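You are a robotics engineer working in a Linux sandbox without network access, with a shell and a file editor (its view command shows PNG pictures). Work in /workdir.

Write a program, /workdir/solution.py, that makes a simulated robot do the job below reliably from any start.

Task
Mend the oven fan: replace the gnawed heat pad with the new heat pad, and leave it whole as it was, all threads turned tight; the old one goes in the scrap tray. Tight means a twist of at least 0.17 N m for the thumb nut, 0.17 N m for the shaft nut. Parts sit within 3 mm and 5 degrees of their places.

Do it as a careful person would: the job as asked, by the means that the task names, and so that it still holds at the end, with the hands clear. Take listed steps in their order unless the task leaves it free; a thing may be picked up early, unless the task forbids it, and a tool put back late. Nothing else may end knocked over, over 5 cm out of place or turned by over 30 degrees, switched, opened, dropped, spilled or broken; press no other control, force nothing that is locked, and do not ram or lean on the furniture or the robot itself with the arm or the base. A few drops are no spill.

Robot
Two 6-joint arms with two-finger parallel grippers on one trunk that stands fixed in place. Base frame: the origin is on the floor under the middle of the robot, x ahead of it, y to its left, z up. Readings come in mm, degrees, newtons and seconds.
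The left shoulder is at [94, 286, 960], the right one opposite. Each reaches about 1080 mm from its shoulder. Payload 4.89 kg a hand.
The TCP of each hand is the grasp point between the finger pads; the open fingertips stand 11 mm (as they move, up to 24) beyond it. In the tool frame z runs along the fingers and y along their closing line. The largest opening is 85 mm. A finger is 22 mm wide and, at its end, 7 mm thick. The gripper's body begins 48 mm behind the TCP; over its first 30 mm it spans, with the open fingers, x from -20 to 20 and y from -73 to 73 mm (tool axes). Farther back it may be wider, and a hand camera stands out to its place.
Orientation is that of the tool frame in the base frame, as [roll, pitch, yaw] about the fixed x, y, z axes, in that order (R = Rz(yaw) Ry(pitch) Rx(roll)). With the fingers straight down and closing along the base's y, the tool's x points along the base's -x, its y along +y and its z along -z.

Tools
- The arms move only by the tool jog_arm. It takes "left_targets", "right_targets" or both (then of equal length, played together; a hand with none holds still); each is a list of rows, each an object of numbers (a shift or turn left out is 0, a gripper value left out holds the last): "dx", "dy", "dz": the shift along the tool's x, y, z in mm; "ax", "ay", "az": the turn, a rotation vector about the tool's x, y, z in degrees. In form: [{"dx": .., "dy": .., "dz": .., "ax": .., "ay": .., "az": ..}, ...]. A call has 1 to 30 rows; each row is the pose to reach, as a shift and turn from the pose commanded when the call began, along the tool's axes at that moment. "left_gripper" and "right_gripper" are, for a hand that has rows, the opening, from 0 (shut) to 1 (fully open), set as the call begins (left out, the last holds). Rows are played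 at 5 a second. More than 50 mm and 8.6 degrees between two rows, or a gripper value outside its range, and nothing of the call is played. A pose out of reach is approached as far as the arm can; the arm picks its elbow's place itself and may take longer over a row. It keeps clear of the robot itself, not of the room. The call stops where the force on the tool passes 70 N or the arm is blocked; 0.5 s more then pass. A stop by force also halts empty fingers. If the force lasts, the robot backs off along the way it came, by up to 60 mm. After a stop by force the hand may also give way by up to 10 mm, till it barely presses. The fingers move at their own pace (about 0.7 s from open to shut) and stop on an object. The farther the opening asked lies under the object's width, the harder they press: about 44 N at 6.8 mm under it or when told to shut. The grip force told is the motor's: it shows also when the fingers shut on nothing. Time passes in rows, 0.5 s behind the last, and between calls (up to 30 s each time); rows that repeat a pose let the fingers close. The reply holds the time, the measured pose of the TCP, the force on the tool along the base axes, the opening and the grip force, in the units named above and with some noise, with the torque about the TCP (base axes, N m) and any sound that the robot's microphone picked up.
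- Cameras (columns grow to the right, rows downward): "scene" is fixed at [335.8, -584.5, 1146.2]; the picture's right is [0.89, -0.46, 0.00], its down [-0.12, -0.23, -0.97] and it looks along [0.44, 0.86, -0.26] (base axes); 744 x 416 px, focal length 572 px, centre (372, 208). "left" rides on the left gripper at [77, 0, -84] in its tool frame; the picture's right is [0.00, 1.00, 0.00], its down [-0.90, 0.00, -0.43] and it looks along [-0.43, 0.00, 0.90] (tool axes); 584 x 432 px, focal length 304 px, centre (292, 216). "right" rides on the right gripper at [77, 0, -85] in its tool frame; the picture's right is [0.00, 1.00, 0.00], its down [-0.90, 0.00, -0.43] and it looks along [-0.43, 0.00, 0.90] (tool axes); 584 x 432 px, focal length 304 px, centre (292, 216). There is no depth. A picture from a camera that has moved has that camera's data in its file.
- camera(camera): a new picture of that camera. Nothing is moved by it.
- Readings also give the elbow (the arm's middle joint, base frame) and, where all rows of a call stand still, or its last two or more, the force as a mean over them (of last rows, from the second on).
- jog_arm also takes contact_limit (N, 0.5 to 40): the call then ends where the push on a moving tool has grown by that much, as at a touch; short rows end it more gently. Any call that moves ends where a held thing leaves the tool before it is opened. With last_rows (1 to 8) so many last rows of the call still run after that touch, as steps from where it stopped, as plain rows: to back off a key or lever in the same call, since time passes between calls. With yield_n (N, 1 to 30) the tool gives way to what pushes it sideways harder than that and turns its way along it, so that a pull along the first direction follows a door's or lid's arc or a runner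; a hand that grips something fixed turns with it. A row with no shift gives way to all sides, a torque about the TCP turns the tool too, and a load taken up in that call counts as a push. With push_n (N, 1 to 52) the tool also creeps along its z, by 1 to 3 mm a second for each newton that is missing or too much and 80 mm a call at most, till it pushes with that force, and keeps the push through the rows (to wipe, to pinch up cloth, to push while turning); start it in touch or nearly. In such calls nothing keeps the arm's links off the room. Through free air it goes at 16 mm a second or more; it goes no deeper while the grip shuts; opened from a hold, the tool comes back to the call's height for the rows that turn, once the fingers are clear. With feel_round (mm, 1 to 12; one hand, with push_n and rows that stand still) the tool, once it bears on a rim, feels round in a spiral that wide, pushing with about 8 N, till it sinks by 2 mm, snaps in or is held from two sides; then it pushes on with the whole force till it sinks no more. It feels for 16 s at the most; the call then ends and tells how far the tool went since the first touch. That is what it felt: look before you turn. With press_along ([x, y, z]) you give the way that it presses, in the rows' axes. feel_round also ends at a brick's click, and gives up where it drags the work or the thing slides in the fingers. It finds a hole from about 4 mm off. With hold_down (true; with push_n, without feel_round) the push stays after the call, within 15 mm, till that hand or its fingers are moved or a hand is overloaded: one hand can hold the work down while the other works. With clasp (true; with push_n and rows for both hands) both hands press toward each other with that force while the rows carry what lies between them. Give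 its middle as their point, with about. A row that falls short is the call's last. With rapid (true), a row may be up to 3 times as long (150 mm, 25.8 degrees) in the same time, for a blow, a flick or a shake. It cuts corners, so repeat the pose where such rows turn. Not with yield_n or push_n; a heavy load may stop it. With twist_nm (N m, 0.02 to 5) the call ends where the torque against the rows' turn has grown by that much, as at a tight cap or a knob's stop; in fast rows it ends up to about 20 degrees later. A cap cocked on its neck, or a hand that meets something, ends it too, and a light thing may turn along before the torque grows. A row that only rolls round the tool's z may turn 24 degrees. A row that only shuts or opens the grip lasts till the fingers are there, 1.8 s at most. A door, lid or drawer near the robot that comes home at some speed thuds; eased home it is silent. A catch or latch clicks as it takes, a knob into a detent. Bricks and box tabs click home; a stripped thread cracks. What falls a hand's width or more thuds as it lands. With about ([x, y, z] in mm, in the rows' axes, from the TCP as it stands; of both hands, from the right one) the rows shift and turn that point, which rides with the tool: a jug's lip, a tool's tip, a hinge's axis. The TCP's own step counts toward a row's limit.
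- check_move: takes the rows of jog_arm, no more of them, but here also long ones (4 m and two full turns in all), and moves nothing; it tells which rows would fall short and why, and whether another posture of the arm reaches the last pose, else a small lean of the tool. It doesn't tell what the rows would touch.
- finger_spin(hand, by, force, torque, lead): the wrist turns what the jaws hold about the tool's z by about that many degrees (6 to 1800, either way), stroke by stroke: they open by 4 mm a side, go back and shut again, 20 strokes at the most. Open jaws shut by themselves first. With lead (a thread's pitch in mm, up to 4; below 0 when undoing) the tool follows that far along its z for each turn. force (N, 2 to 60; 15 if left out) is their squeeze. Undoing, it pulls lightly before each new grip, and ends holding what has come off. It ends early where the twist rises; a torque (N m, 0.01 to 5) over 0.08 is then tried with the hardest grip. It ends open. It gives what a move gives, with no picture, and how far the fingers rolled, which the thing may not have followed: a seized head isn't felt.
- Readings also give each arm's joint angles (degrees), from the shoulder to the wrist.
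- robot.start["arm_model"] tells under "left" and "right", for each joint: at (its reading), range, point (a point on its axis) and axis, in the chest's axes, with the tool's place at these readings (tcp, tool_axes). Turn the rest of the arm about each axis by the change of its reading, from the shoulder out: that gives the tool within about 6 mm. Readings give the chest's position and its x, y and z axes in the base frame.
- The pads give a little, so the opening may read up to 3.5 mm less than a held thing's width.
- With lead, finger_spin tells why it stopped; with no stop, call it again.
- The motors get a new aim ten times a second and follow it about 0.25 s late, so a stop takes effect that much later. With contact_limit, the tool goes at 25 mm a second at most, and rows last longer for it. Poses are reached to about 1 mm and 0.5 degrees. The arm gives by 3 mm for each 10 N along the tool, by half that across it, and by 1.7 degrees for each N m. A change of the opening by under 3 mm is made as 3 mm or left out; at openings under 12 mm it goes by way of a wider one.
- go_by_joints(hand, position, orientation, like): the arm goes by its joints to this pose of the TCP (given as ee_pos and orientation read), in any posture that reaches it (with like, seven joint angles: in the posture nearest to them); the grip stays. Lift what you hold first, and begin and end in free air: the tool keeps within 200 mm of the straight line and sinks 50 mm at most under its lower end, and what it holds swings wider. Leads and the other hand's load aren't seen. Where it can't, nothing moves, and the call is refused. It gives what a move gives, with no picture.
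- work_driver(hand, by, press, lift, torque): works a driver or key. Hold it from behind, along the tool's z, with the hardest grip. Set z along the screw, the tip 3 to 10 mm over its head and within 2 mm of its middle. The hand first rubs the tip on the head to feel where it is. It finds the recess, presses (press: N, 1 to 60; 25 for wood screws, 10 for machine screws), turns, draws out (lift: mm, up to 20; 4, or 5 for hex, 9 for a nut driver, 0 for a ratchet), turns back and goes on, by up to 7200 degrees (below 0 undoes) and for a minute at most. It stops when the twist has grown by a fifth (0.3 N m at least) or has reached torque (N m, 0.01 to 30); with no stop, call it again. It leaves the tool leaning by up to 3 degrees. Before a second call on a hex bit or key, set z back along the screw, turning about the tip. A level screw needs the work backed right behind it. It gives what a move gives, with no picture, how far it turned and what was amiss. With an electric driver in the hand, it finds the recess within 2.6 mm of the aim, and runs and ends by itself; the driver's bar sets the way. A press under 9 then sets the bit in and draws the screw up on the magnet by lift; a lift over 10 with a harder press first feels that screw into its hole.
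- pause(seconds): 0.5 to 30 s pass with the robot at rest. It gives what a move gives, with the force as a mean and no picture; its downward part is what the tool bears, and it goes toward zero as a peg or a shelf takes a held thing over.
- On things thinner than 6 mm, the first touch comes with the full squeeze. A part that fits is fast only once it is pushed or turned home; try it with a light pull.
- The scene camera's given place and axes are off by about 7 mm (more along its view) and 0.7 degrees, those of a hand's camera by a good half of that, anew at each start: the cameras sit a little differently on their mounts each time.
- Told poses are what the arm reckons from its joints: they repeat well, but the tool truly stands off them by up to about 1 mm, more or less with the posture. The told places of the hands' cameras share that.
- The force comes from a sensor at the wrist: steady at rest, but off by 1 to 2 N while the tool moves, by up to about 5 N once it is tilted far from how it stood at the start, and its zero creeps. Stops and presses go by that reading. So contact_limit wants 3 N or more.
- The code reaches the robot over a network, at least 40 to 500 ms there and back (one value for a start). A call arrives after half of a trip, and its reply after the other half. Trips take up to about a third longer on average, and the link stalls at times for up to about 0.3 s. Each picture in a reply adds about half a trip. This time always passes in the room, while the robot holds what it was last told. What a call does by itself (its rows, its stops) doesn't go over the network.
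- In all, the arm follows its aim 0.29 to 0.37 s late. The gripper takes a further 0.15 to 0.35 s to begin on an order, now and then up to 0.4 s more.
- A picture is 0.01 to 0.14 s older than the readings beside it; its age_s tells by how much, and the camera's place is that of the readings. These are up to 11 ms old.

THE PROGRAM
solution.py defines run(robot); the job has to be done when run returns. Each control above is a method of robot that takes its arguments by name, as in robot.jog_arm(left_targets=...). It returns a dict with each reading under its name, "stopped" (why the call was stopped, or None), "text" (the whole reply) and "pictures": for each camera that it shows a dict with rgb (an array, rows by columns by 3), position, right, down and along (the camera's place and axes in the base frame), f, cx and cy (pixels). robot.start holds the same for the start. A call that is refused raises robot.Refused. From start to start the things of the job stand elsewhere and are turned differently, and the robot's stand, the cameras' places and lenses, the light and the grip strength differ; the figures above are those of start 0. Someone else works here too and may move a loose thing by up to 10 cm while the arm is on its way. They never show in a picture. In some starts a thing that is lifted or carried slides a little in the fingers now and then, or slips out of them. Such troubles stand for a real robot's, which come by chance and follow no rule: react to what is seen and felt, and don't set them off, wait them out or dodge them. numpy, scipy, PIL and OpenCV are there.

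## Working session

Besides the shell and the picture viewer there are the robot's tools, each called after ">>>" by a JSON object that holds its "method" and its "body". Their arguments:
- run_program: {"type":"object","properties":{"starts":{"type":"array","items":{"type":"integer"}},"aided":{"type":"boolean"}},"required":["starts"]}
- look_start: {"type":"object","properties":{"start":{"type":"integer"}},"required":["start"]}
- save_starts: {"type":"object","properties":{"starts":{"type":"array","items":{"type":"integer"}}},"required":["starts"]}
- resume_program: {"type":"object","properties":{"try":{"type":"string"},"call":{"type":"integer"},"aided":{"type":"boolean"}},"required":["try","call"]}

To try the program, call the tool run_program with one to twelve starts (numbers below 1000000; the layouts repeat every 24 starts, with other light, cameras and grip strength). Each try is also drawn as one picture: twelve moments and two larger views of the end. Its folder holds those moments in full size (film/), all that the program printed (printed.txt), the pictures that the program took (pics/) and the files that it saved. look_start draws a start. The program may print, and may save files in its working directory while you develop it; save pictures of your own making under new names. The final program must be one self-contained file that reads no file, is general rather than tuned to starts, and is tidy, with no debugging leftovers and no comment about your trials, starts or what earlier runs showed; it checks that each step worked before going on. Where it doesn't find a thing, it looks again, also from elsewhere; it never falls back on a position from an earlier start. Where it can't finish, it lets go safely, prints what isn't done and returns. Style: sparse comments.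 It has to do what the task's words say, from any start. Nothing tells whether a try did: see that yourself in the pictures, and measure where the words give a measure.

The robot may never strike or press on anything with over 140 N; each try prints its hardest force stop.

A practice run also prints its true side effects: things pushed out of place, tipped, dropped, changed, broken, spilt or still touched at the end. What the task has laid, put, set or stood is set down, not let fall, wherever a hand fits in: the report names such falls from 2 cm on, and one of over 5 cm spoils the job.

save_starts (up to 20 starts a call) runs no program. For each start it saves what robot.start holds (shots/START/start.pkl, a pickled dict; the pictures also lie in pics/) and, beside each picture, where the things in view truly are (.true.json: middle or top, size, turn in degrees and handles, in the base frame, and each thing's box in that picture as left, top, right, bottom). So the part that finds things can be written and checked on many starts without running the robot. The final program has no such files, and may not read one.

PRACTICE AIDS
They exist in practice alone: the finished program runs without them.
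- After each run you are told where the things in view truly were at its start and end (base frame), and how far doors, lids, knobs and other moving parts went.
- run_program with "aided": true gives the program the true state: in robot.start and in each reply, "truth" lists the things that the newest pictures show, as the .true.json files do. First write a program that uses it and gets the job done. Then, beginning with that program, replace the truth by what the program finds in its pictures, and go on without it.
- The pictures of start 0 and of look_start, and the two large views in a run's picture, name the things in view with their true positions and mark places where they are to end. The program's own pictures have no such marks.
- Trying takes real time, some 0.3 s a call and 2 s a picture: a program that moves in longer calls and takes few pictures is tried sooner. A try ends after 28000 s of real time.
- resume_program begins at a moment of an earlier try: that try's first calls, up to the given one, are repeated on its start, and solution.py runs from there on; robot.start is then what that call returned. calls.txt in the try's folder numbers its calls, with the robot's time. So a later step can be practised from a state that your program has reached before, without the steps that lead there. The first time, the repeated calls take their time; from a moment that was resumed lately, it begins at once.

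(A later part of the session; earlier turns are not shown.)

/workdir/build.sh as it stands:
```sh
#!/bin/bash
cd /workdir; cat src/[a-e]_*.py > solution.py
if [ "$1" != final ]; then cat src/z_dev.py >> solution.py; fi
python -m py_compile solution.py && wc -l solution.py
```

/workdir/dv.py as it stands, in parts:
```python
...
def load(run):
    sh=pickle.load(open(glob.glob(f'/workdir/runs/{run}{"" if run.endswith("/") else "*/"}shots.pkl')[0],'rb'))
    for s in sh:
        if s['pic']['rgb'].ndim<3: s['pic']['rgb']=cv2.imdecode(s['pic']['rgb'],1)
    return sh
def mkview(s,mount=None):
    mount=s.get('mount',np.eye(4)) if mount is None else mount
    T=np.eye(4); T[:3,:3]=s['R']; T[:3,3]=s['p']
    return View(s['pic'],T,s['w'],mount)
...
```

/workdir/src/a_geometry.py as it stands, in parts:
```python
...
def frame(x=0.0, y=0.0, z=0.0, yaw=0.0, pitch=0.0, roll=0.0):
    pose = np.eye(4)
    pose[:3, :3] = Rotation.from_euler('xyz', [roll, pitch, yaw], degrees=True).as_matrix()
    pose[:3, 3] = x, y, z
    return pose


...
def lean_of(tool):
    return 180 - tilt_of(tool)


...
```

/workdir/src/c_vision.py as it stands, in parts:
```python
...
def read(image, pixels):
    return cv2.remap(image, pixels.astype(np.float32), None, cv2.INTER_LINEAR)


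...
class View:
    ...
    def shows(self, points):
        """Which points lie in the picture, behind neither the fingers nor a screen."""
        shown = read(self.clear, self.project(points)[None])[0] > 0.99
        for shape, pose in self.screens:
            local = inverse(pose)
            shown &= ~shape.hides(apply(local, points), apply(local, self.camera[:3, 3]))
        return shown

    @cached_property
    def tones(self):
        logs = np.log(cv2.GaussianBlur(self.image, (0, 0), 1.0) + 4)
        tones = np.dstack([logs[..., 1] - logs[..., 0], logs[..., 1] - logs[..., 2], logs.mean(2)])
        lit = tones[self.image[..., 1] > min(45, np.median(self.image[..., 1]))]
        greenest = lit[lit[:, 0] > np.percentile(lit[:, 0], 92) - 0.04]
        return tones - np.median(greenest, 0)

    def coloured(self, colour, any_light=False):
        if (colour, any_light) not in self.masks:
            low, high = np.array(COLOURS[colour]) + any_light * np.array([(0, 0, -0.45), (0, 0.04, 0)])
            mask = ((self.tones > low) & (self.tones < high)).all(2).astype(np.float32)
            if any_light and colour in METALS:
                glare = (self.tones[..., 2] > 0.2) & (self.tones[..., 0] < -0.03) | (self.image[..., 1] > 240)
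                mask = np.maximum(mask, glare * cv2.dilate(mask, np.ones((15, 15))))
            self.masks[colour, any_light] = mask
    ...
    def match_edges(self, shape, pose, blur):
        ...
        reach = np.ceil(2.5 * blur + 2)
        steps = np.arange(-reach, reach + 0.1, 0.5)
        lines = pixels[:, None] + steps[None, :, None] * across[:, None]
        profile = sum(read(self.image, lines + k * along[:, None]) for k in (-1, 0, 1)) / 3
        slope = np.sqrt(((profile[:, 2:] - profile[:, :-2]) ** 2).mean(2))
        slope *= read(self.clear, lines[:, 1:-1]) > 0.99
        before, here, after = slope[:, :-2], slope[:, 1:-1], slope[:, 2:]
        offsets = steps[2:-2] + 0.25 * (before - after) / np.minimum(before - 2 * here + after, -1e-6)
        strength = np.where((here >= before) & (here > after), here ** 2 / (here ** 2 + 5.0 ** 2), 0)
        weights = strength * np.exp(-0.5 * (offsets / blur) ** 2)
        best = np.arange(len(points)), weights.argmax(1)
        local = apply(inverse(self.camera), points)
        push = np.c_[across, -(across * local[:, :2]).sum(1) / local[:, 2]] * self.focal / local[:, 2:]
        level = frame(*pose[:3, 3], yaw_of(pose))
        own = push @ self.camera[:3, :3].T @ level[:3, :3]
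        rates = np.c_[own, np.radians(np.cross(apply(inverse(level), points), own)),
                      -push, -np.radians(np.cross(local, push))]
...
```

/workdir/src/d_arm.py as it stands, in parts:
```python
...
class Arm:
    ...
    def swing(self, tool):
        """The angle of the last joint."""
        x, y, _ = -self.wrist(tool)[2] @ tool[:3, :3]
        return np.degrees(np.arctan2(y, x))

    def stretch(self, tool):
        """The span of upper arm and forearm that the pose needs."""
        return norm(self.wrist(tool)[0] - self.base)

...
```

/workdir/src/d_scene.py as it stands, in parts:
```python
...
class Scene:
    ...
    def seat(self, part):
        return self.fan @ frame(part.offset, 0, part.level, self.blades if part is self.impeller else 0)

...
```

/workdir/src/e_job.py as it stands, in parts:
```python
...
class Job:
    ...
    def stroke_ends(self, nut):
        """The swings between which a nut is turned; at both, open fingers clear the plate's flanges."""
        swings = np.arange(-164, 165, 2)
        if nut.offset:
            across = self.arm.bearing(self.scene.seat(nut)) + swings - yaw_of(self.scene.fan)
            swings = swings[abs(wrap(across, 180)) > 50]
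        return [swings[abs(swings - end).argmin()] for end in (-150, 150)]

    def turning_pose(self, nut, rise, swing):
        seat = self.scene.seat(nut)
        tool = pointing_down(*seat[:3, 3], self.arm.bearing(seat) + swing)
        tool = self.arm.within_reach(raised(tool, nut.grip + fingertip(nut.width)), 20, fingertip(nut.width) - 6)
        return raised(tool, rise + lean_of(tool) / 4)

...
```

View /workdir/m.png

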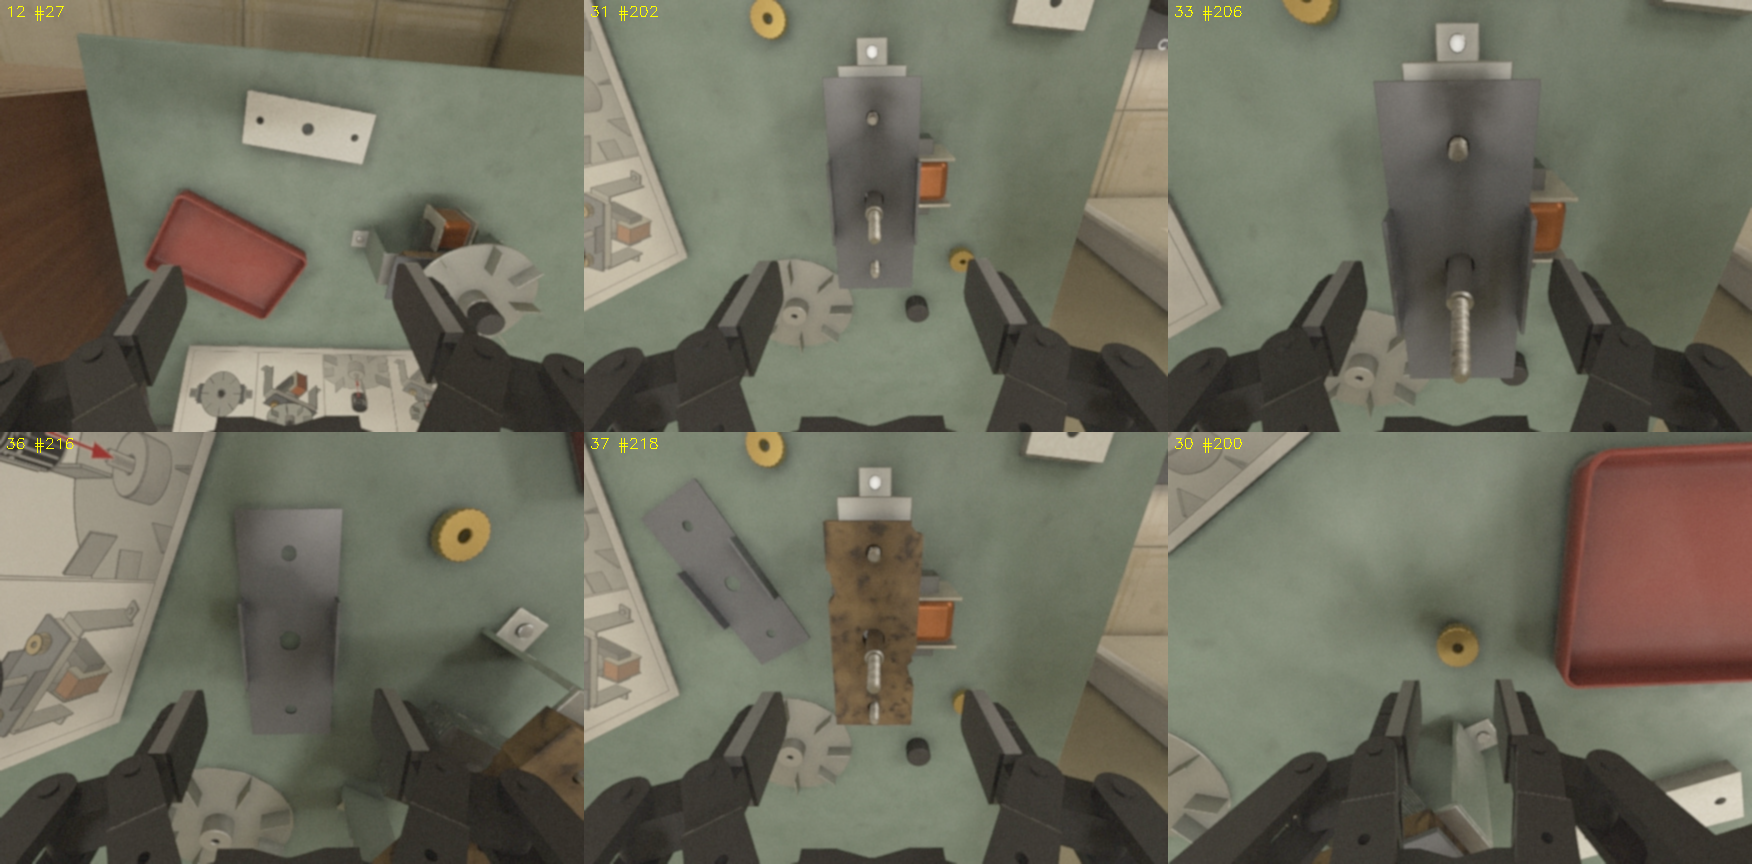

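```bash
cd /workdir && cat > t15.py <<'E'
from dv import *
for d in sorted(glob.glob('runs/02[01]*')+glob.glob('runs/019*')):
    try: sh=load(d[5:]+'/')
    except Exception as e: continue
    st=[]
    for s in sh[2:40:3]:
        v=mkview(s); g=np.sqrt((cv2.Sobel(v.image,-1,1,0)**2+cv2.Sobel(v.image,-1,0,1)**2).mean(2))/8
        st.append(np.r_[np.percentile(g,(25,50,90,97,99)),np.median(v.image)])
    st=np.array(st); print(d[5:],np.median(st,0),'min',st.min(0)[3:5],'max',st.max(0)[3:5])
E
python t15.py
```

```text
019_start1 [  0.6    0.96   5.53  20.14  33.21 112.16] min [10.39 22.04] max [26.37 39.12]
019_start2 [ 0.55  0.85  3.87 13.72 27.29 86.69] min [ 8.33 18.19] max [23.04 36.34]
019_start3 [  0.82   1.26   6.26  20.97  38.21 122.52] min [10.99 23.89] max [26.29 42.71]
019_start4 [ 0.45  0.72  3.97 14.35 27.6  85.25] min [ 6.66 17.51] max [20.04 32.58]
019_start5 [ 0.64  0.98  5.09 16.27 29.33 93.73] min [ 6.29 14.7 ] max [24.5  37.15]
019_start6 [  0.5    0.83   5.16  16.38  30.13 113.35] min [ 8.66 17.85] max [24.36 36.31]
019_start7 [ 0.53  0.82  3.64 13.71 27.4  86.78] min [ 7.53 17.42] max [21.54 32.36]
019_start9 [  0.5    0.86   5.5   18.51  35.17 138.13] min [ 9.34 21.01] max [27.25 40.8 ]
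020_start10 [  0.6    0.93   5.05  15.41  25.61 105.72] min [11.9  23.46] max [21.48 32.33]
020_start11 [  0.78   1.23   6.74  20.7   34.34 117.96] min [16.46 31.37] max [26.17 39.02]
020_start12 [  0.8    1.22   5.87  17.66  32.78 102.54] min [15.29 27.11] max [25.97 39.5 ]
020_start13 [ 0.96  1.46  6.26 19.37 34.81 98.13] min [16.09 30.92] max [25.61 38.12]
020_start14 [  0.59   0.96   6.65  20.14  33.34 100.9 ] min [16.66 30.25] max [27.65 42.47]
020_start15 [  0.54   0.93   7.03  21.07  34.94 139.86] min [14.5  26.93] max [27.46 40.56]
020_start16 [ 0.86  1.32  7.13 20.72 37.69 99.19] min [18.51 32.52] max [28.52 43.19]
020_start17 [  0.51   0.82   5.66  16.06  27.2  100.15] min [12.79 22.7 ] max [20.51 31.14]
020_start18 [  0.44   0.75   5.16  17.72  33.8  110.03] min [15.44 27.53] max [25.26 40.02]
020_start19 [  0.76   1.2    6.91  21.96  39.   112.54] min [17.42 31.  ] max [29.07 43.93]
020_start3 [  0.82   1.27   6.31  20.99  37.87 125.47] min [12.36 29.12] max [26.67 45.28]
020_start8 [  0.59   0.93   5.58  16.65  27.96 107.5 ] min [12.68 23.69] max [21.24 31.12]
021_start48 [ 0.74  1.13  4.36 17.04 33.32 90.04] min [ 5.52 17.08] max [26.86 39.4 ]
021_start51 [ 0.5   0.77  4.41 14.45 26.47 96.19] min [ 7.4  17.03] max [20.57 31.56]
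021_start52 [ 0.61  0.91  3.67 11.48 18.75 79.69] min [ 6.83 14.44] max [18.2  28.44]
021_start55 [ 0.46  0.76  4.21 17.   30.93 97.48] min [ 6.21 17.16] max [22.74 36.93]
```

```bash
cd /workdir && cat > sub.py <<'E'
def sub(p,*pairs):
    p='/workdir/src/'+p; s=open(p).read()
    for a,b in pairs:
        assert s.count(a)==1,(p,a,s.count(a))
        s=s.replace(a,b)
    open(p,'w').write(s)
E
python - <<'E'
from sub import sub
sub('c_vision.py',
("""    @cached_property
    def tones(self):""","""    @cached_property
    def faint(self):
        \"\"\"The slope of an edge that counts half, given this picture's contrast and sharpness.\"\"\"
        slopes = np.sqrt(np.square(np.gradient(self.image, axis=(0, 1))).sum(0).mean(2))
        return np.clip(0.16 * np.percentile(slopes, 99), 2.8, 5.5)

    @cached_property
    def tones(self):"""),
("here ** 2 / (here ** 2 + 5.0 ** 2)","here ** 2 / (here ** 2 + self.faint ** 2)"))
E
./build.sh; cat t9.py | head -60
```

```text
1697 solution.py
# offline test of the finder on the drop experiments
import sys,re,json
exec(open('/workdir/dv.py').read().replace('[a-e]_*','[a-d]_*'))
_acc=Scene.accept
def _a2(self,part,found,least):
    self.found=found; return _acc(self,part,found,least)
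Scene.accept=_a2
NAMES={'new pad':'new heat pad','gnawed pad':'gnawed heat pad','impeller':'fan impeller'}
def cases(run):
    for l in open(f'/workdir/runs/{run}/log.txt'):
        m=re.search(r'REST (.+?)([+-]52)? views (\d+) at (\S+) (\S+) (\S+)',l)
        if m: yield m[1],m[2],int(m[3]),frame(float(m[4]),float(m[5]),float(m[6]))
def scene_at(sh,i,n):
    sc=Scene(); f=sh[i]['fan']; sc.fan=f if f[0,1]<0 else f@frame(yaw=180)
    for k in range(2,i+n):
        if sh[k]['fan'] is None or k<10 and sh[k]['poses'][0] is None:
            if k<2 or norm(sh[k]['p'][:2]-f[:2,3])>160: continue
            poses=sh[10]['poses'] if sh[10]['poses'][0] is not None else sh[11]['poses']
        else: poses=sh[k]['poses']
        for j,(p,q) in enumerate(zip(sc.parts,poses)): p.pose=None if j==sh[k]['held'] else q
        sc.chart(mkview(sh[k],sh[i]['mount']))
    for p in sc.parts: p.fitted=p.pose is not None and p.pose[2,3]>sc.bench+50
    return sc
if __name__=='__main__':
  ims=[]
  for run in sys.argv[2:]:
    only=None
    if ':' in run: run,only=run.split(':'); only=list(map(int,only.split(',')))
    sh=load(run+'/'); done={}
    for name,off,i,at in cases(run):
        sc=scene_at(sh,i,5)
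        part=[p for p in sc.parts if p.name==name and (off is None or p.offset==float(off))][0]
        for j,q in done.items(): sc.parts[j].pose=q
        if only and i not in only:
            tr=[t for k in range(5) for t in (sh[i+k]['truth'] or []) if t['name']==NAMES.get(name,name) and 'centre' in t]
            if tr:
                t=min(tr,key=lambda t:norm(t['centre'][:2]-at[:2,3])); done[sc.parts.index(part)]=frame(*t['centre'][:2],t['foot_top_z'][0],t['yaw'])
            continue
        views=[mkview(sh[i+k]) for k in eval(sys.argv[1])]
        t0=time.time(); ok=sc.identify(views,part,at); dt=time.time()-t0
        done[sc.parts.index(part)]=part.pose
        tr=[t for k in range(5) for t in (sh[i+k]['truth'] or []) if t['name']==NAMES.get(name,name) and 'centre' in t]
        s=''
        if ok:
            c=apply(part.pose,np.array([0,0,part.shape.corners[:,2].max()/2]))
            s=f'{c.round()} tilt {tilt_of(part.pose):.0f} yaw {yaw_of(part.pose):.0f}'
            if tr: t=min(tr,key=lambda t:norm(t['centre']-c)); s+=f"  | err {norm(t['centre']-c):.1f} T {t['centre']} t{t['tilt']} y{t['yaw']}"
            if only is None or i in only: ims.append(draw(views[len(views)//2],[(part.shape,part.pose)],2,(380,380),text=f'{run} {i}'))
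        rs=sorted([(round(float(r),2),round(tilt_of(p)),round(norm((p-part.pose)[:3,3])) if ok else 0) for r,p in sc.found],reverse=True)
        print(run,i,name,ok,s,f'{dt:.1f}s',*rs[:5],flush=True)
  sheet(ims,5)
```

>>> {"method": "run_program", "body": {"starts": [48,51,52,55], "aided": true}}

```text
start 48: the program ran to its end; ended at 1283 s after 507 calls; force stops 0; side effects: none; picture: runs/022_start48/film.png
truly, at the start (base frame, mm): new heat pad middle [715.0, 147.0, 746.0], turned 67.0 degrees; clamp plate middle [818.0, 247.0, 831.0], turned -90.0 degrees; fan impeller middle [818.0, 247.0, 859.0], turned -90.0 degrees; thumb nut middle [818.0, 299.0, 833.0], turned -90.0 degrees; thumb nut middle [818.0, 195.0, 833.0], turned -90.0 degrees; shaft nut middle [818.0, 247.0, 877.0], turned -90.0 degrees; gnawed heat pad middle [818.0, 247.0, 816.0], turned -90.0 degrees; scrap tray top [827.0, -40.0, 744.0], turned -90.0 degrees
truly, at the end (base frame, mm): new heat pad middle [819.0, 247.0, 816.0], turned 90.0 degrees; clamp plate middle [819.0, 247.0, 831.0], turned -90.0 degrees; fan impeller middle [818.0, 247.0, 859.0], turned -90.0 degrees; thumb nut middle [818.0, 195.0, 833.0], turned 17.0 degrees; shaft nut middle [818.0, 247.0, 877.0], turned 140.0 degrees; gnawed heat pad middle [824.0, -42.0, 750.0], turned -91.0 degrees; scrap tray top [827.0, -40.0, 744.0], turned -90.0 degrees
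The heat pad is replaced and the fan is whole again.

start 51: the program ran to its end; ended at 443 s after 201 calls; force stops 0; side effects: none; picture: runs/022_start51/film.png
truly, at the start (base frame, mm): new heat pad middle [769.0, -121.0, 746.0], turned 39.0 degrees; clamp plate middle [894.0, -121.0, 831.0], turned -135.0 degrees; fan impeller middle [894.0, -121.0, 859.0], turned -135.0 degrees; thumb nut middle [858.0, -158.0, 833.0], turned -135.0 degrees; shaft nut middle [894.0, -121.0, 877.0], turned -135.0 degrees; gnawed heat pad middle [894.0, -121.0, 816.0], turned -135.0 degrees; scrap tray top [827.0, -271.0, 744.0], turned -163.0 degrees
truly, at the end (base frame, mm): new heat pad middle [769.0, -121.0, 746.0], turned 39.0 degrees; clamp plate middle [894.0, -121.0, 831.0], turned -135.0 degrees; fan impeller middle [639.0, -196.0, 749.0], turned -135.0 degrees; thumb nut middle [932.0, -84.0, 839.0], turned -153.0 degrees; thumb nut middle [858.0, -158.0, 833.0], turned -135.0 degrees; shaft nut middle [925.0, -406.0, 749.0], turned 71.0 degrees; gnawed heat pad middle [894.0, -121.0, 816.0], turned -135.0 degrees; scrap tray top [827.0, -271.0, 744.0], turned -163.0 degrees; scrap tray middle [827.0, -271.0, 752.0], turned -163.0 degrees
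Stopped: the thumb nut does not come off. Not done: take off the thumb nut; take off the thumb nut; take off the clamp plate; put the gnawed pad in the tray; fit the new pad; fit the clamp plate; fit the thumb nut; fit the thumb nut; fit the impeller; fit the shaft nut.

start 52: the program ran to its end; ended at 1078 s after 497 calls; force stops 0; side effects: none; picture: runs/022_start52/film.png
truly, at the start (base frame, mm): new heat pad middle [682.0, 175.0, 746.0], turned 84.0 degrees; clamp plate middle [818.0, 347.0, 831.0], turned -90.0 degrees; fan impeller middle [818.0, 347.0, 859.0], turned -90.0 degrees; thumb nut middle [818.0, 399.0, 833.0], turned -90.0 degrees; thumb nut middle [818.0, 295.0, 833.0], turned -90.0 degrees; shaft nut middle [818.0, 347.0, 877.0], turned -90.0 degrees; gnawed heat pad middle [818.0, 347.0, 816.0], turned -90.0 degrees; scrap tray top [855.0, 86.0, 744.0], turned -117.0 degrees
truly, at the end (base frame, mm): new heat pad middle [818.0, 347.0, 816.0], turned 90.0 degrees; clamp plate middle [818.0, 347.0, 831.0], turned -90.0 degrees; fan impeller middle [818.0, 347.0, 859.0], turned -90.0 degrees; thumb nut middle [818.0, 295.0, 833.0], turned 138.0 degrees; shaft nut middle [818.0, 347.0, 877.0], turned 112.0 degrees; gnawed heat pad middle [852.0, 86.0, 750.0], turned -117.0 degrees; scrap tray top [855.0, 86.0, 744.0], turned -117.0 degrees; scrap tray middle [855.0, 86.0, 752.0], turned -117.0 degrees
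The heat pad is replaced and the fan is whole again.

start 55: the program ran to its end; ended at 299 s after 116 calls; force stops 0; side effects: none; picture: runs/022_start55/film.png
truly, at the start (base frame, mm): new heat pad middle [768.0, 264.0, 746.0], turned -77.0 degrees; clamp plate middle [868.0, 347.0, 831.0], turned -90.0 degrees; fan impeller middle [868.0, 347.0, 859.0], turned -90.0 degrees; thumb nut middle [868.0, 399.0, 833.0], turned -90.0 degrees; thumb nut middle [868.0, 295.0, 833.0], turned -90.0 degrees; shaft nut middle [868.0, 347.0, 877.0], turned -90.0 degrees; gnawed heat pad middle [868.0, 347.0, 816.0], turned -90.0 degrees; scrap tray top [955.0, 92.0, 744.0], turned -96.0 degrees
truly, at the end (base frame, mm): new heat pad middle [768.0, 264.0, 746.0], turned -77.0 degrees; clamp plate middle [868.0, 347.0, 831.0], turned -90.0 degrees; fan impeller middle [868.0, 347.0, 859.0], turned -90.0 degrees; thumb nut middle [868.0, 295.0, 833.0], turned -90.0 degrees; shaft nut middle [954.0, 585.0, 749.0], turned -108.0 degrees; gnawed heat pad middle [868.0, 347.0, 816.0], turned -90.0 degrees
Stopped: the arm was stopped on its way (stopped in row 11 (left hand): the arm was blocked; the commanded pose is now the measured one). Not done: take off the shaft nut; take off the impeller; measure the studs; take off the thumb nut; take off the thumb nut; take off the clamp plate; put the gnawed pad in the tray; fit the new pad; fit the clamp plate; fit the thumb nut; fit the thumb nut; fit the impeller; fit the shaft nut.
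```

```bash
cd /workdir && cut -c1-230 runs/022_start55/log.txt; tail -8 runs/022_start55/moves.txt | cut -c1-300
```

```text
    0.0 #0    survey
   35.0 #21     calibrate (view1 view2 view3 view4 view5 view6 view7 view8) <870.9 346.4 854.3 y0.4 t0.0> -> None fan <869.3 345.5 739.9 y90.2 t0.0> blades -90.05 mount [ 1.47 -3.76  2.16  0.04 -0.41  0.08]
   47.1 #27     identify (view10 view11 view12) scrap tray <869.3 345.5 739.9 y90.2 t0.0> -> True <957.3 89.2 739.9 y84.5 t0.0> 0.84 T[955.0, 92.0, 752.0] y-96.0 t0 z[740.0, 765.0]
   47.1 #27     identify (view10 view11 view12) new pad <869.3 345.5 739.9 y90.2 t0.0> -> True <768.8 262.4 739.9 y103.1 t0.0> 1.11 alt 0.72/t0 T[768.0, 264.0, 746.0] y-77.0 t0 z[740.0, 753.0]
   47.1 #27   remove shaft nut
   47.1 #27     unscrew shaft nut
  131.0 #53       lifts_freely -> False 
  145.7 #59       lifts_freely -> False 
  160.3 #65       lifts_freely -> False 
  173.8 #70       lifts_freely -> True 
  173.8 #71       take shaft nut <869.3 345.5 875.6 y154.5 t0.0> 24 -> None [  0.13   0.2  -29.72  -0.1    0.1    0.  ] w24.5 T[869.0, 346.0, 886.0] y88.0 t0 z[876.0, 895.0]
  173.8 #71     park shaft nut
  173.8 #71       choose_spot shaft nut -> <914.3 510.5 739.4 y124.5 t0.0> 
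  173.8 #71       set_down <914.3 510.5 739.4 y124.5 t0.0>
  173.8 #71         carry 161 high 17 rows, swing 150 110
  180.4 #72            >> heard: thud | stopped in row 9 (left hand): the held thing left the tool; the commanded pose is now the measured one [904.4, 469.7, 858.7] [-0.4, -0.1, -0.1] [0.01, -0.06, 0.03] 11.9
  180.4 #72         release
  182.0 #73       set_down RAISED Slipped('the shaft nut slipped out of the fingers')
  182.0 #73     park RAISED Slipped('the shaft nut slipped out of the fingers')
  182.0 #73     search shaft nut
  201.6 #80       identify (view14 view15 view16) shaft nut <904.2 469.5 829.0 y154.1 t0.0> -> True <955.1 584.4 757.6 y3.5 t180.0> 1.08 T[954.0, 585.0, 749.0] y-108.0 t180 z[740.0, 759.0]
  219.8 #88       identify (view17 view18 view19 view20) shaft nut <955.1 584.4 757.6 y3.5 t180.0> -> True <955.2 583.8 758.3 y18.7 t178.2> 1.02 T[954.0, 585.0, 749.0] y-108.0 t180 z[740.0, 759.0]
  219.8 #88     pick shaft nut None
  219.8 #88       choose_grasp shaft nut None () -> <16.0 -0.0 -10.0 y-0.0 t45.0> w24/39 
  232.6 #90       locate view21 shaft nut -> True <955.1 584.1 758.3 y18.7 t178.2> 1.11 T[954.0, 585.0, 749.0] y-108.0 t180 z[740.0, 759.0]
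  236.3 #92       locate view22 shaft nut -> True <955.2 584.0 758.3 y18.7 t178.2> 0.92 T[954.0, 585.0, 749.0] y-108.0 t180 z[740.0, 759.0]
  239.7 #94       locate view23 shaft nut -> True <951.9 583.1 758.3 y18.7 t178.2> 0.81 T[954.0, 585.0, 749.0] y-108.0 t180 z[740.0, 759.0]
  243.0 #97       locate view24 shaft nut -> True <954.8 584.1 758.3 y18.7 t178.2> 1.10 T[954.0, 585.0, 749.0] y-108.0 t180 z[740.0, 759.0]
  243.0 #97       search shaft nut
  259.2 #103        identify (view25 view26 view27) shaft nut <954.8 584.1 758.3 y18.7 t178.2> -> True <955.2 583.9 757.6 y-12.8 t180.0> 1.08 T[954.0, 585.0, 749.0] y-108.0 t180 z[740.0, 759.0]
  277.0 #111        identify (view28 view29 view30 view31) shaft nut <955.2 583.9 757.6 y-12.8 t180.0> -> True <955.1 584.2 757.6 y11.9 t180.0> 1.04 T[954.0, 585.0, 749.0] y-108.0 t180 z[740.0, 759.0]
  277.0 #111      choose_grasp shaft nut None (<939.9 578.4 768.0 y18.7 t133.9>) -> <11.3 11.3 -10.0 y45.0 t45.0> w24/39 
  289.8 #112         >> the left forearm leant on something, up to 41 N | stopped in row 11 (left hand): the arm was blocked; the commanded pose is now the measured one [935.9, 622.2, 845.6] [-0.9, -1.1, -1.3] [0.1, -0.23, 0.08] 3
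  291.2 #113         >> the left forearm leant on something, up to 27 N [936.7, 621.7, 873.3] [-0.8, -1.2, -1.8] [0.09, -0.23, 0.08] 38.8
  291.2 #113    pick RAISED Unfinished('the arm was stopped on its way (stopped in row 11 (left hand): the arm was blocked; the commanded pose is now the measured one)')
  291.2 #113  remove RAISED Unfinished('the arm was stopped on its way (stopped in row 11 (left hand): the arm was blocked; the commanded pose is now the measured one)')
  291.2 #113  withdraw
  292.7 #114       >> the left forearm leant on something, up to 26 N [936.8, 621.4, 874.2] [-0.8, -0.9, -1.6] [0.06, -0.24, 0.06] 46.9
  294.0 #115       >> the left forearm leant on something, up to 30 N | stopped in row 2 (left hand): the arm was blocked (forearm on something outside); the commanded pose [930.9, 621.7, 886.1] [-0.9, -0.9, -1.5] [0.09, -0.21, 0.
  298.7 #116       >> the left forearm leant on something, up to 8 N [670.1, 331.9, 1019.7] [0.4, -0.2, -0.7] [0.03, 0.05, 0.01] 84.7
  298.7 #116  cpu 45
  268.5 #106 jog_arm n=14 [-58.45  58.65 -18.45 -13.84  -0.69  89.62] {'left_gripper': 1.0} [928.8, 529.7, 870.3] [179.9, -0.1, -116.2] [0.0, 0.1, -0.7] [-0.01, -0.01, 0.01] 85.3 
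  272.8 #108 jog_arm n=14 [-60.07  60.08   0.12   0.    -0.05  89.99] {'left_gripper': 1.0} [900.8, 610.5, 869.6] [-179.9, -0.1, 153.9] [0.2, -0.6, 0.1] [0.08, 0.02, 0.03] 85.3 
  277.0 #110 jog_arm n=14 [-60.18  60.01  -0.15 -10.59   0.47  89.79] {'left_gripper': 1.0} [981.5, 637.3, 870.3] [173.6, -7.2, 64.1] [-0.3, -0.7, -0.8] [0.1, -0.07, 0.02] 85.3 
  289.8 #112 jog_arm n=15 [-56.45 -73.43  34.75 -22.65 -37.73 -82.4 ] {'left_gripper': 0.4588235294117647} [935.9, 622.2, 845.6] [159.9, 19.8, 107.5] [-0.9, -1.1, -1.3] [0.1, -0.23, 0.08] 38.8 the left forearm leant on something, up to 41 N | stopped in row 11 (left hand): the arm was blocked; the c
  291.2 #113 jog_arm n=2 [-10.16   9.7  -26.51   0.     0.     0.  ] {} [936.7, 621.7, 873.3] [160.0, 19.8, 107.4] [-0.8, -1.2, -1.8] [0.09, -0.23, 0.08] 38.8 the left forearm leant on something, up to 27 N
  292.7 #114 jog_arm n=1 [0. 0. 0. 0. 0. 0.] {'left_gripper': 0.5505882352941176} [936.8, 621.4, 874.2] [160.1, 19.8, 107.4] [-0.8, -0.9, -1.6] [0.06, -0.24, 0.06] 46.9 the left forearm leant on something, up to 26 N
  294.0 #115 jog_arm n=2 [ -0.   0. -40.  -0.  -0.  -0.] {} [930.9, 621.7, 886.1] [159.9, 19.8, 107.2] [-0.9, -0.9, -1.5] [0.09, -0.21, 0.08] 46.9 the left forearm leant on something, up to 30 N | stopped in row 2 (left hand): the arm was blocked (forearm on something outside); the commanded pose is
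  298.7 #116 jog_arm n=14 [-234.2  -295.07 -169.61    3.61   29.68  -71.94] {'left_gripper': 1.0} [670.1, 331.9, 1019.7] [-180.0, -0.1, -176.0] [0.4, -0.2, -0.7] [0.03, 0.05, 0.01] 84.7 the left forearm leant on something, up to 8 N
```

```bash
cd /workdir && cut -c1-230 runs/022_start51/log.txt | tail -32; tail -88 runs/022_start51/moves.txt | cut -c1-250 | sed -n '1,14p;36,62p'
```

```text
  167.2 #72       choose_grasp impeller None () -> <-0.0 0.0 30.0 y15.0 t180.0> w27/42 
  172.5 #74       locate view16 impeller -> True <895.9 -121.2 851.7 y0.1 t0.0> 1.06 T[894.0, -121.0, 859.0] y-135.0 t0 z[850.0, 868.0]
  176.1 #76       locate view17 impeller -> True <896.2 -120.9 851.7 y0.1 t0.0> 0.97 T[894.0, -121.0, 859.0] y-135.0 t0 z[850.0, 868.0]
  179.4 #78       locate view18 impeller -> True <896.2 -120.8 851.7 y0.2 t0.0> 0.94 T[894.0, -121.0, 859.0] y-135.0 t0 z[850.0, 868.0]
  181.5 #80       take impeller <896.3 -121.3 851.7 y0.1 t0.0> 27 -> None [  0.08  -0.73 -29.84  -0.23   0.17 -15.22] w25.8 T[895.0, -121.0, 859.0] y-135.0 t0 z[850.0, 868.0]
  183.8 #81     park impeller
  183.8 #81       choose_spot impeller -> <640.8 -196.0 741.7 y0.1 t0.0> 
  183.8 #81       set_down <640.8 -196.0 741.7 y0.1 t0.0>
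  183.8 #81         carry 160 high 16 rows, swing 4 7
  189.1 #83         check_hold -> False [  0.08  -0.73 -29.84  -0.23   0.17 -15.22] <639.9 -196.4 780.0 y0.1 t0.4> T[638.0, -196.0, 788.0] y-135.0 t0 z[778.0, 797.0]
  193.3 #85         release
  196.1 #88         locate view21 impeller -> True <640.3 -196.1 741.7 y-0.3 t0.0> 1.12 T[639.0, -196.0, 749.0] y-135.0 t0 z[740.0, 758.0]
  196.1 #88     measure_studs
  208.3 #94   measure_studs -> None fan <895.8 -121.0 741.7 y45.1 t0.0> blades -44.91
  208.3 #94   remove thumb nut+52
  208.3 #94     unscrew thumb nut+52
  287.6 #126      lifts_freely -> False 
  300.0 #132      lifts_freely -> False 
  313.7 #139      lifts_freely -> False 
  326.4 #145      lifts_freely -> False 
  340.1 #152      lifts_freely -> False 
  352.4 #158      lifts_freely -> False 
  366.2 #165      lifts_freely -> False 
  378.6 #171      lifts_freely -> False 
  391.0 #177      lifts_freely -> False 
  404.1 #183      lifts_freely -> False 
  417.6 #190      lifts_freely -> False 
  430.2 #196      lifts_freely -> False 
  436.0 #198    unscrew RAISED Unfinished('the thumb nut does not come off')
  436.0 #198  remove RAISED Unfinished('the thumb nut does not come off')
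  436.0 #198  withdraw
  443.1 #201  cpu 28
  261.1 #114 jog_arm n=1 [0. 0. 0. 0. 0. 0.] {'right_gripper': 0.1411764705882353} [929.5, -85.1, 858.6] [174.1, -0.7, 96.8] [-7.1, -2.1, 1.6] [-0.02, 0.19, 0.0] 25.5 
  264.1 #115 jog_arm n=11 [   0.      0.     -0.68    0.      0.   -246.  ] {} [927.9, -83.9, 860.2] [-176.8, -5.2, -17.4] [-10.1, 0.4, 2.9] [0.03, 0.4, -0.02] 23.2 
  265.9 #116 jog_arm n=1 [0. 0. 0. 0. 0. 0.] {'right_gripper': 0.3764705882352941} [927.8, -83.8, 860.2] [-176.8, -5.2, -17.4] [0.9, 0.0, 0.1] [0.02, 0.13, 0.01] 32.3 
  269.9 #117 jog_arm n=16 [  0.71  -0.04   0.09   0.     0.   245.95] {} [932.2, -84.7, 859.2] [173.3, -0.7, 96.9] [0.6, -0.1, 1.1] [0.02, 0.1, 0.01] 32.3 
  271.2 #118 jog_arm n=1 [0. 0. 0. 0. 0. 0.] {'right_gripper': 0.1411764705882353} [929.4, -85.0, 859.2] [173.9, -0.7, 96.9] [-7.6, 0.4, 1.8] [-0.14, 0.36, 0.0] 25.5 
  274.3 #119 jog_arm n=11 [   0.      0.     -0.68    0.      0.   -246.  ] {} [928.6, -84.3, 860.7] [-177.0, -5.0, -17.2] [-8.0, 0.7, 2.5] [-0.01, 0.47, -0.02] 24.7 
  276.1 #120 jog_arm n=1 [0. 0. 0. 0. 0. 0.] {'right_gripper': 0.3764705882352941} [928.6, -84.3, 860.7] [-177.0, -5.0, -17.2] [1.7, 0.0, 0.1] [0.01, 0.24, 0.0] 31.5 
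  280.0 #121 jog_arm n=16 [  0.28  -0.    -0.01   0.     0.   246.05] {} [932.8, -85.6, 860.4] [173.4, -0.7, 96.8] [-0.1, 0.0, 0.7] [0.02, -0.01, -0.01] 31.5 
  281.0 #122 jog_arm n=1 [ 0.37 -0.65 -0.07 -0.16 -0.03 -0.03] {} [932.1, -84.4, 860.3] [173.4, -0.6, 96.8] [0.0, 0.2, 0.2] [-0.02, 0.01, -0.01] 31.5 
  282.4 #123 jog_arm n=1 [0. 0. 0. 0. 0. 0.] {'right_gripper': 0.1411764705882353} [929.5, -84.8, 860.4] [174.1, -0.6, 96.8] [-8.2, -2.6, 1.4] [0.05, 0.26, 0.0] 24.7 
  285.3 #124 jog_arm n=11 [   0.      0.     -0.68    0.      0.   -246.  ] {} [928.3, -84.2, 860.9] [-176.9, -5.1, -17.7] [-8.5, -0.4, 1.7] [0.11, 0.4, -0.01] 23.2 
  286.7 #125 jog_arm n=3 [ 0.  0. -3.  0.  0.  0.] {} [928.3, -84.3, 860.9] [-176.9, -5.1, -17.4] [-7.8, 0.8, -3.1] [0.05, 0.32, -0.01] 23.2 
  287.6 #126 jog_arm n=1 [0. 0. 3. 0. 0. 0.] {} [928.3, -84.3, 860.9] [-176.9, -5.1, -17.4] [-7.6, 1.2, 1.1] [0.05, 0.37, 0.03] 23.2 
  289.4 #127 jog_arm n=1 [0. 0. 0. 0. 0. 0.] {'right_gripper': 0.3764705882352941} [928.3, -84.2, 860.9] [-177.0, -5.2, -17.3] [1.2, -0.4, -0.3] [0.07, 0.16, 0.01] 32.3 
  334.5 #149 jog_arm n=1 [0. 0. 0. 0. 0. 0.] {'right_gripper': 0.1411764705882353} [929.6, -84.7, 861.8] [173.9, -0.5, 96.9] [-5.8, -1.7, 1.0] [0.02, 0.35, 0.01] 23.6 
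  337.8 #150 jog_arm n=11 [   0.    0.   -0.    0.    0. -246.] {} [928.3, -84.4, 862.3] [-176.8, -5.1, -17.4] [-8.7, -1.7, 2.4] [0.05, 0.41, 0.01] 23.2 
  339.1 #151 jog_arm n=3 [ 0.  0. -3.  0.  0.  0.] {} [928.4, -84.5, 863.4] [-176.8, -5.2, -17.4] [-6.6, -0.9, -0.3] [0.07, 0.34, -0.01] 23.2 
  340.1 #152 jog_arm n=1 [0. 0. 3. 0. 0. 0.] {} [928.3, -84.4, 862.1] [-176.8, -5.3, -17.4] [-7.1, -0.7, 2.3] [0.02, 0.4, 0.0] 23.2 
  341.8 #153 jog_arm n=1 [0. 0. 0. 0. 0. 0.] {'right_gripper': 0.3764705882352941} [928.3, -84.3, 862.2] [-176.8, -5.2, -17.3] [0.8, -0.1, 0.9] [0.02, 0.12, -0.01] 32.3 
  345.8 #154 jog_arm n=16 [  0.33   0.08  -0.1    0.     0.   246.  ] {} [931.8, -85.2, 862.1] [173.3, -0.6, 96.8] [0.2, -0.1, 0.3] [0.02, 0.03, 0.0] 32.3 
  347.2 #155 jog_arm n=1 [0. 0. 0. 0. 0. 0.] {'right_gripper': 0.1411764705882353} [929.7, -85.2, 862.1] [173.7, -0.6, 96.8] [-6.2, -1.7, 0.7] [0.06, 0.3, 0.01] 25.5 
  350.1 #156 jog_arm n=11 [   0.    0.   -0.    0.    0. -246.] {} [928.7, -84.4, 862.7] [-176.9, -5.3, -17.5] [-10.3, -0.8, 2.4] [-0.11, 0.45, 0.0] 24.7 
  351.5 #157 jog_arm n=3 [ 0.  0. -3.  0.  0.  0.] {} [928.4, -84.3, 863.9] [-176.8, -5.4, -17.4] [-7.2, -0.6, -1.4] [-0.02, 0.37, 0.02] 24.7 
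  352.4 #158 jog_arm n=1 [0. 0. 3. 0. 0. 0.] {} [928.5, -84.4, 862.8] [-176.9, -5.3, -17.4] [-9.8, -1.3, 1.4] [-0.12, 0.39, -0.02] 24.7 
  354.7 #159 jog_arm n=1 [0. 0. 0. 0. 0. 0.] {'right_gripper': 0.3764705882352941} [928.5, -84.5, 862.7] [-176.9, -5.3, -17.4] [0.8, 0.6, 0.4] [-0.07, 0.11, -0.02] 31.9 
  358.6 #160 jog_arm n=16 [  0.29  -0.16   0.1    0.     0.   245.97] {} [932.6, -84.5, 862.4] [173.2, -0.6, 96.9] [0.6, 0.0, 0.2] [0.01, 0.1, 0.0] 31.9 
  359.6 #161 jog_arm n=1 [ 0.03 -0.63 -0.05  0.03  0.04  0.02] {} [931.6, -85.3, 862.1] [173.3, -0.6, 96.9] [1.0, -0.9, 0.3] [0.13, 0.15, 0.03] 31.9 
  361.0 #162 jog_arm n=1 [0. 0. 0. 0. 0. 0.] {'right_gripper': 0.1411764705882353} [929.8, -85.7, 862.1] [173.6, -0.5, 97.0] [-5.4, -2.2, 0.2] [-0.09, 0.3, 0.01] 23.6 
  363.9 #163 jog_arm n=11 [   0.    0.   -0.    0.    0. -246.] {} [928.0, -84.0, 861.9] [-176.8, -5.0, -17.5] [-9.6, -0.7, 1.9] [0.05, 0.54, 0.0] 23.2 
  365.3 #164 jog_arm n=3 [ 0.  0. -3.  0.  0.  0.] {} [928.0, -84.0, 862.0] [-176.7, -5.0, -17.4] [-7.6, 0.8, -3.2] [0.09, 0.45, 0.0] 23.2 
  366.2 #165 jog_arm n=1 [0. 0. 3. 0. 0. 0.] {} [928.1, -84.0, 861.9] [-176.8, -5.0, -17.4] [-10.2, -0.6, 1.8] [0.05, 0.52, 0.0] 23.2 
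  368.0 #166 jog_arm n=1 [0. 0. 0. 0. 0. 0.] {'right_gripper': 0.3764705882352941} [928.1, -84.0, 861.9] [-176.7, -5.0, -17.3] [1.4, -0.4, 0.4] [0.07, 0.2, -0.01] 32.3 
  372.0 #167 jog_arm n=16 [  0.5   -0.1   -0.12   0.     0.   246.02] {} [931.9, -84.6, 862.6] [173.5, -0.7, 96.8] [1.0, -0.6, 0.4] [0.09, 0.14, 0.02] 32.3 
  373.4 #168 jog_arm n=1 [0. 0. 0. 0. 0. 0.] {'right_gripper': 0.1411764705882353} [929.8, -84.6, 862.4] [174.0, -0.7, 96.8] [-6.4, -1.0, 0.7] [0.0, 0.26, 0.01] 25.1 
  376.3 #169 jog_arm n=11 [   0.    0.   -0.    0.    0. -246.] {} [930.8, -85.2, 862.2] [-176.8, -5.7, -17.6] [-4.8, -1.3, 2.0] [-0.04, 0.23, 0.01] 23.2 
  377.7 #170 jog_arm n=3 [ 0.  0. -3.  0.  0.  0.] {} [930.9, -85.1, 863.5] [-176.8, -5.7, -17.6] [-3.6, -0.3, -1.3] [0.02, 0.16, 0.01] 23.2 
  378.6 #171 jog_arm n=1 [0. 0. 3. 0. 0. 0.] {} [931.0, -85.1, 862.2] [-176.7, -5.7, -17.6] [-3.8, -0.1, 1.2] [-0.01, 0.17, 0.01] 23.2 
  380.4 #172 jog_arm n=1 [0. 0. 0. 0. 0. 0.] {'right_gripper': 0.3764705882352941} [930.9, -85.1, 862.2] [-176.8, -5.7, -17.5] [0.3, -0.1, 0.6] [0.02, 0.04, 0.0] 32.3 
  384.4 #173 jog_arm n=16 [ -0.43   0.    -0.02   0.     0.   245.95] {} [931.9, -85.0, 862.6] [173.6, -0.7, 96.8] [0.7, 0.4, 0.5] [-0.06, 0.11, 0.01] 32.3 
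  385.7 #174 jog_arm n=1 [0. 0. 0. 0. 0. 0.] {'right_gripper': 0.1411764705882353} [929.8, -84.9, 862.2] [174.0, -0.7, 96.8] [-6.7, -0.5, 0.4] [-0.11, 0.17, 0.0] 25.5 
  388.7 #175 jog_arm n=11 [   0.    0.   -0.    0.    0. -246.] {} [928.8, -84.6, 862.1] [-176.9, -5.3, -17.6] [-6.5, -0.7, 2.9] [-0.01, 0.45, -0.01] 24.7 
```

```bash
cd /workdir && cat > t14.py <<'E'
from dv import *
st=pickle.load(open('/workdir/shots/3/start.pkl','rb'))
class R: start=st
j=Job(R); j.arm=j.arms[1]; j.scene.fan=frame(895.8,-121,741.7,45.1); n=j.scene.thumb_nuts[1]
print(j.scene.seat(n)[:3,3], j.stroke_ends(n))
for s in j.stroke_ends(n):
    t=j.turning_pose(n,3,s); print(t[:3,3],lean_of(t),j.arm.stretch(t),j.arm.swing(t), t[:3,3]+18*t[:3,2])
E
python t14.py; grep -n "n=1[0-9] \[ *0\. \+0\. " runs/022_start51/moves.txt | head -3 | cut -c1-220;  sed -n '/ #9[4-9] /,/ #104 /p' runs/022_start51/moves.txt | cut -c1-240; for r in 022_start48 022_start52; do grep -E "n=1[0-9] \[ *0\. +0\. +-?[0-9.]+ +0\. +0\. +-?[0-9.]+ *\] \{" runs/$r/moves.txt | awk 'NR%5==0' | cut -c1-200; done
```

```text
[932.51 -84.17 827.7 ] [np.int64(-96), np.int64(150)]
[930.5  -84.62 859.36] 6.5 806.6717938855672 -96.0 [932.49 -84.17 841.48]
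[930.5  -84.62 859.36] 6.5 806.6717938855672 150.0 [932.49 -84.17 841.48]
18:   63.6 #31 jog_arm n=14 [   0.      0.     -0.83    0.      0.   -300.  ] {} [895.8, -120.9, 899.7] [179.8, -0.1, -18.7] [-3.5, -1.5, 0.3] [0.02, -0.06, -0.03] 24.7 
22:   74.5 #35 jog_arm n=14 [   0.      0.     -0.83    0.      0.   -300.  ] {} [895.0, -120.8, 900.9] [179.8, 0.1, -19.0] [-5.0, 0.1, -0.1] [-0.01, 0.18, -0.02] 24.7 
26:   85.9 #39 jog_arm n=14 [   0.      0.     -0.83    0.      0.   -300.  ] {} [895.3, -121.0, 901.6] [179.9, -0.1, -19.1] [-5.1, -0.2, 2.9] [0.0, 0.01, -0.02] 24.3 
  214.8 #95 jog_arm n=22 [-32.11 -29.5   14.91  -0.22  -9.04 158.76] {'right_gripper': 0.4} [924.8, -88.7, 912.0] [173.7, 1.0, 111.7] [0.9, -0.7, 0.0] [0.09, 0.12, 0.01] 34.6 
  216.2 #96 jog_arm n=3 [ 2.45  0.48 29.8  -0.08  0.   15.08] {'right_gripper': 0.4} [927.4, -85.1, 881.6] [173.6, -0.5, 96.8] [0.2, -0.5, 0.5] [0.08, 0.04, 0.02] 34.6 
  218.7 #97 jog_arm n=9 [-0.04  0.09 25.84 -0.02  0.06 -0.01] {'contact_limit': 5} [931.0, -84.5, 856.3] [173.7, -0.5, 96.9] [0.1, -0.4, 0.5] [0.05, 0.03, 0.01] 34.6 
  220.1 #98 jog_arm n=1 [0. 0. 0. 0. 0. 0.] {'right_gripper': 0.1411764705882353} [929.4, -85.0, 856.3] [173.9, -0.7, 97.0] [-1.4, 0.1, 0.3] [-0.05, 0.33, 0.06] 25.1 
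  223.0 #99 jog_arm n=11 [   0.      0.     -0.68    0.      0.   -246.  ] {} [927.9, -83.9, 857.3] [-177.3, -5.2, -16.9] [-5.5, -0.2, 1.8] [-0.01, 0.38, 0.0] 23.2 
  224.6 #100 jog_arm n=1 [0. 0. 0. 0. 0. 0.] {'right_gripper': 0.3764705882352941} [927.8, -83.9, 857.3] [-177.3, -5.2, -16.6] [1.0, -1.0, 0.1] [0.14, 0.13, 0.02] 32.3 
  228.6 #101 jog_arm n=16 [  1.01  -0.14   0.18   0.     0.   246.21] {} [930.9, -85.3, 857.3] [173.5, -0.8, 96.8] [1.2, -0.5, 0.6] [0.08, 0.17, 0.02] 32.3 
  230.3 #102 jog_arm n=1 [0. 0. 0. 0. 0. 0.] {'right_gripper': 0.1411764705882353} [929.6, -84.9, 857.1] [174.0, -0.8, 96.8] [-8.5, -2.3, 1.2] [-0.01, 0.22, 0.01] 25.5 
  233.3 #103 jog_arm n=11 [   0.      0.     -0.68    0.      0.   -246.  ] {} [929.4, -84.6, 858.2] [-176.8, -5.4, -17.4] [-5.3, 0.5, 2.2] [0.02, 0.26, -0.01] 23.2 
  235.1 #104 jog_arm n=1 [0. 0. 0. 0. 0. 0.] {'right_gripper': 0.3764705882352941} [929.4, -84.5, 858.2] [-176.9, -5.4, -17.3] [1.3, -0.2, 0.3] [0.03, 0.17, 0.0] 32.3 
  124.1 #47 jog_arm n=14 [   0.      0.     -0.83    0.      0.   -300.  ] {} [817.6, 247.6, 902.1] [-179.8, 0.2, -33.0] [-2.1, 3.9, 1.2] [0.02, -0.07, -0.04] 24.8 
  266.0 #103 jog_arm n=14 [   0.      0.     -0.83    0.      0.   -300.  ] {} [817.7, 299.6, 855.1] [-179.9, 0.1, -28.8] [1.1, 2.6, 0.6] [0.0, -0.08, -0.03] 24.8 
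  330.8 #125 jog_arm n=14 [   0.      0.     -0.83    0.      0.   -300.  ] {} [817.1, 299.9, 859.1] [-179.9, 0.2, -28.6] [-1.3, 2.9, 1.2] [0.07, 0.12, -0.04] 23.2 
  420.8 #157 jog_arm n=14 [   0.      0.     -0.83    0.      0.   -300.  ] {} [817.8, 195.5, 857.3] [-180.0, 0.0, -36.4] [0.9, 2.0, 0.1] [0.04, -0.09, -0.03] 23.2 
  491.5 #183 jog_arm n=14 [   0.    0.   -0.    0.    0. -300.] {} [817.9, 195.4, 859.6] [179.9, 0.3, -36.8] [-1.7, 3.0, 0.1] [0.15, 0.0, -0.03] 24.8 
  766.6 #297 jog_arm n=14 [  0.     0.     0.83   0.     0.   300.  ] {'twist_nm': 0.1} [818.1, 195.4, 855.5] [180.0, 0.2, 23.3] [0.8, 2.4, 1.9] [0.08, -0.01, -0.01] 23.2 
  911.0 #355 jog_arm n=14 [  0.     0.     0.83   0.     0.   300.  ] {'twist_nm': 0.1} [817.9, 299.4, 856.1] [180.0, -0.3, 30.9] [1.4, 2.8, 2.3] [0.02, 0.01, 0.01] 24.8 
 1181.0 #465 jog_arm n=14 [  0.     0.     0.83   0.     0.   300.  ] {'twist_nm': 0.1} [817.9, 247.5, 900.8] [180.0, -0.2, 26.8] [1.3, 2.6, 2.3] [0.13, 0.05, 0.01] 24.8 
  107.5 #47 jog_arm n=14 [   0.      0.     -0.83    0.      0.   -300.  ] {} [819.2, 346.2, 900.8] [179.8, -0.3, -25.5] [5.3, -6.9, 0.5] [-0.07, -0.23, -0.02] 24.9 
  230.2 #104 jog_arm n=14 [   0.      0.     -0.83    0.      0.   -300.  ] {} [816.9, 399.2, 853.9] [-180.0, -0.3, -21.3] [-2.9, -5.3, 1.1] [0.02, -0.03, -0.03] 23.2 
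  289.4 #127 jog_arm n=14 [   0.      0.     -0.83    0.      0.   -300.  ] {} [816.8, 399.1, 857.9] [179.8, -0.1, -21.6] [-4.3, -4.1, 0.7] [-0.09, -0.09, -0.04] 23.2 
  366.8 #159 jog_arm n=14 [   0.      0.     -0.83    0.      0.   -300.  ] {} [818.8, 294.2, 855.5] [179.9, -0.3, -29.2] [2.4, -6.1, -0.2] [-0.17, -0.23, -0.02] 24.9 
  580.8 #272 jog_arm n=14 [  0.     0.     0.83   0.     0.   300.  ] {'twist_nm': 0.1} [817.2, 294.3, 857.6] [179.7, 0.3, 30.5] [-4.1, -4.6, 2.7] [-0.12, -0.06, 0.02] 23.2 
  643.3 #297 jog_arm n=14 [  0.     0.     0.83   0.     0.   300.  ] {'twist_nm': 0.1} [817.3, 294.7, 852.7] [179.7, 0.3, 30.9] [-1.5, -6.5, 2.3] [-0.16, 0.22, 0.01] 23.2 
  788.2 #360 jog_arm n=14 [  0.     0.     0.83   0.     0.   300.  ] {'twist_nm': 0.1} [818.1, 398.7, 854.2] [179.9, 0.2, 38.8] [-4.0, -4.2, 2.3] [-0.06, -0.07, 0.02] 23.2 
 1006.7 #464 jog_arm n=14 [  0.     0.     0.83   0.     0.   300.  ] {'twist_nm': 0.1} [817.8, 346.8, 898.3] [-179.9, 0.1, 34.5] [-4.1, -2.9, 1.2] [-0.16, -0.11, 0.02] 24.9 
```

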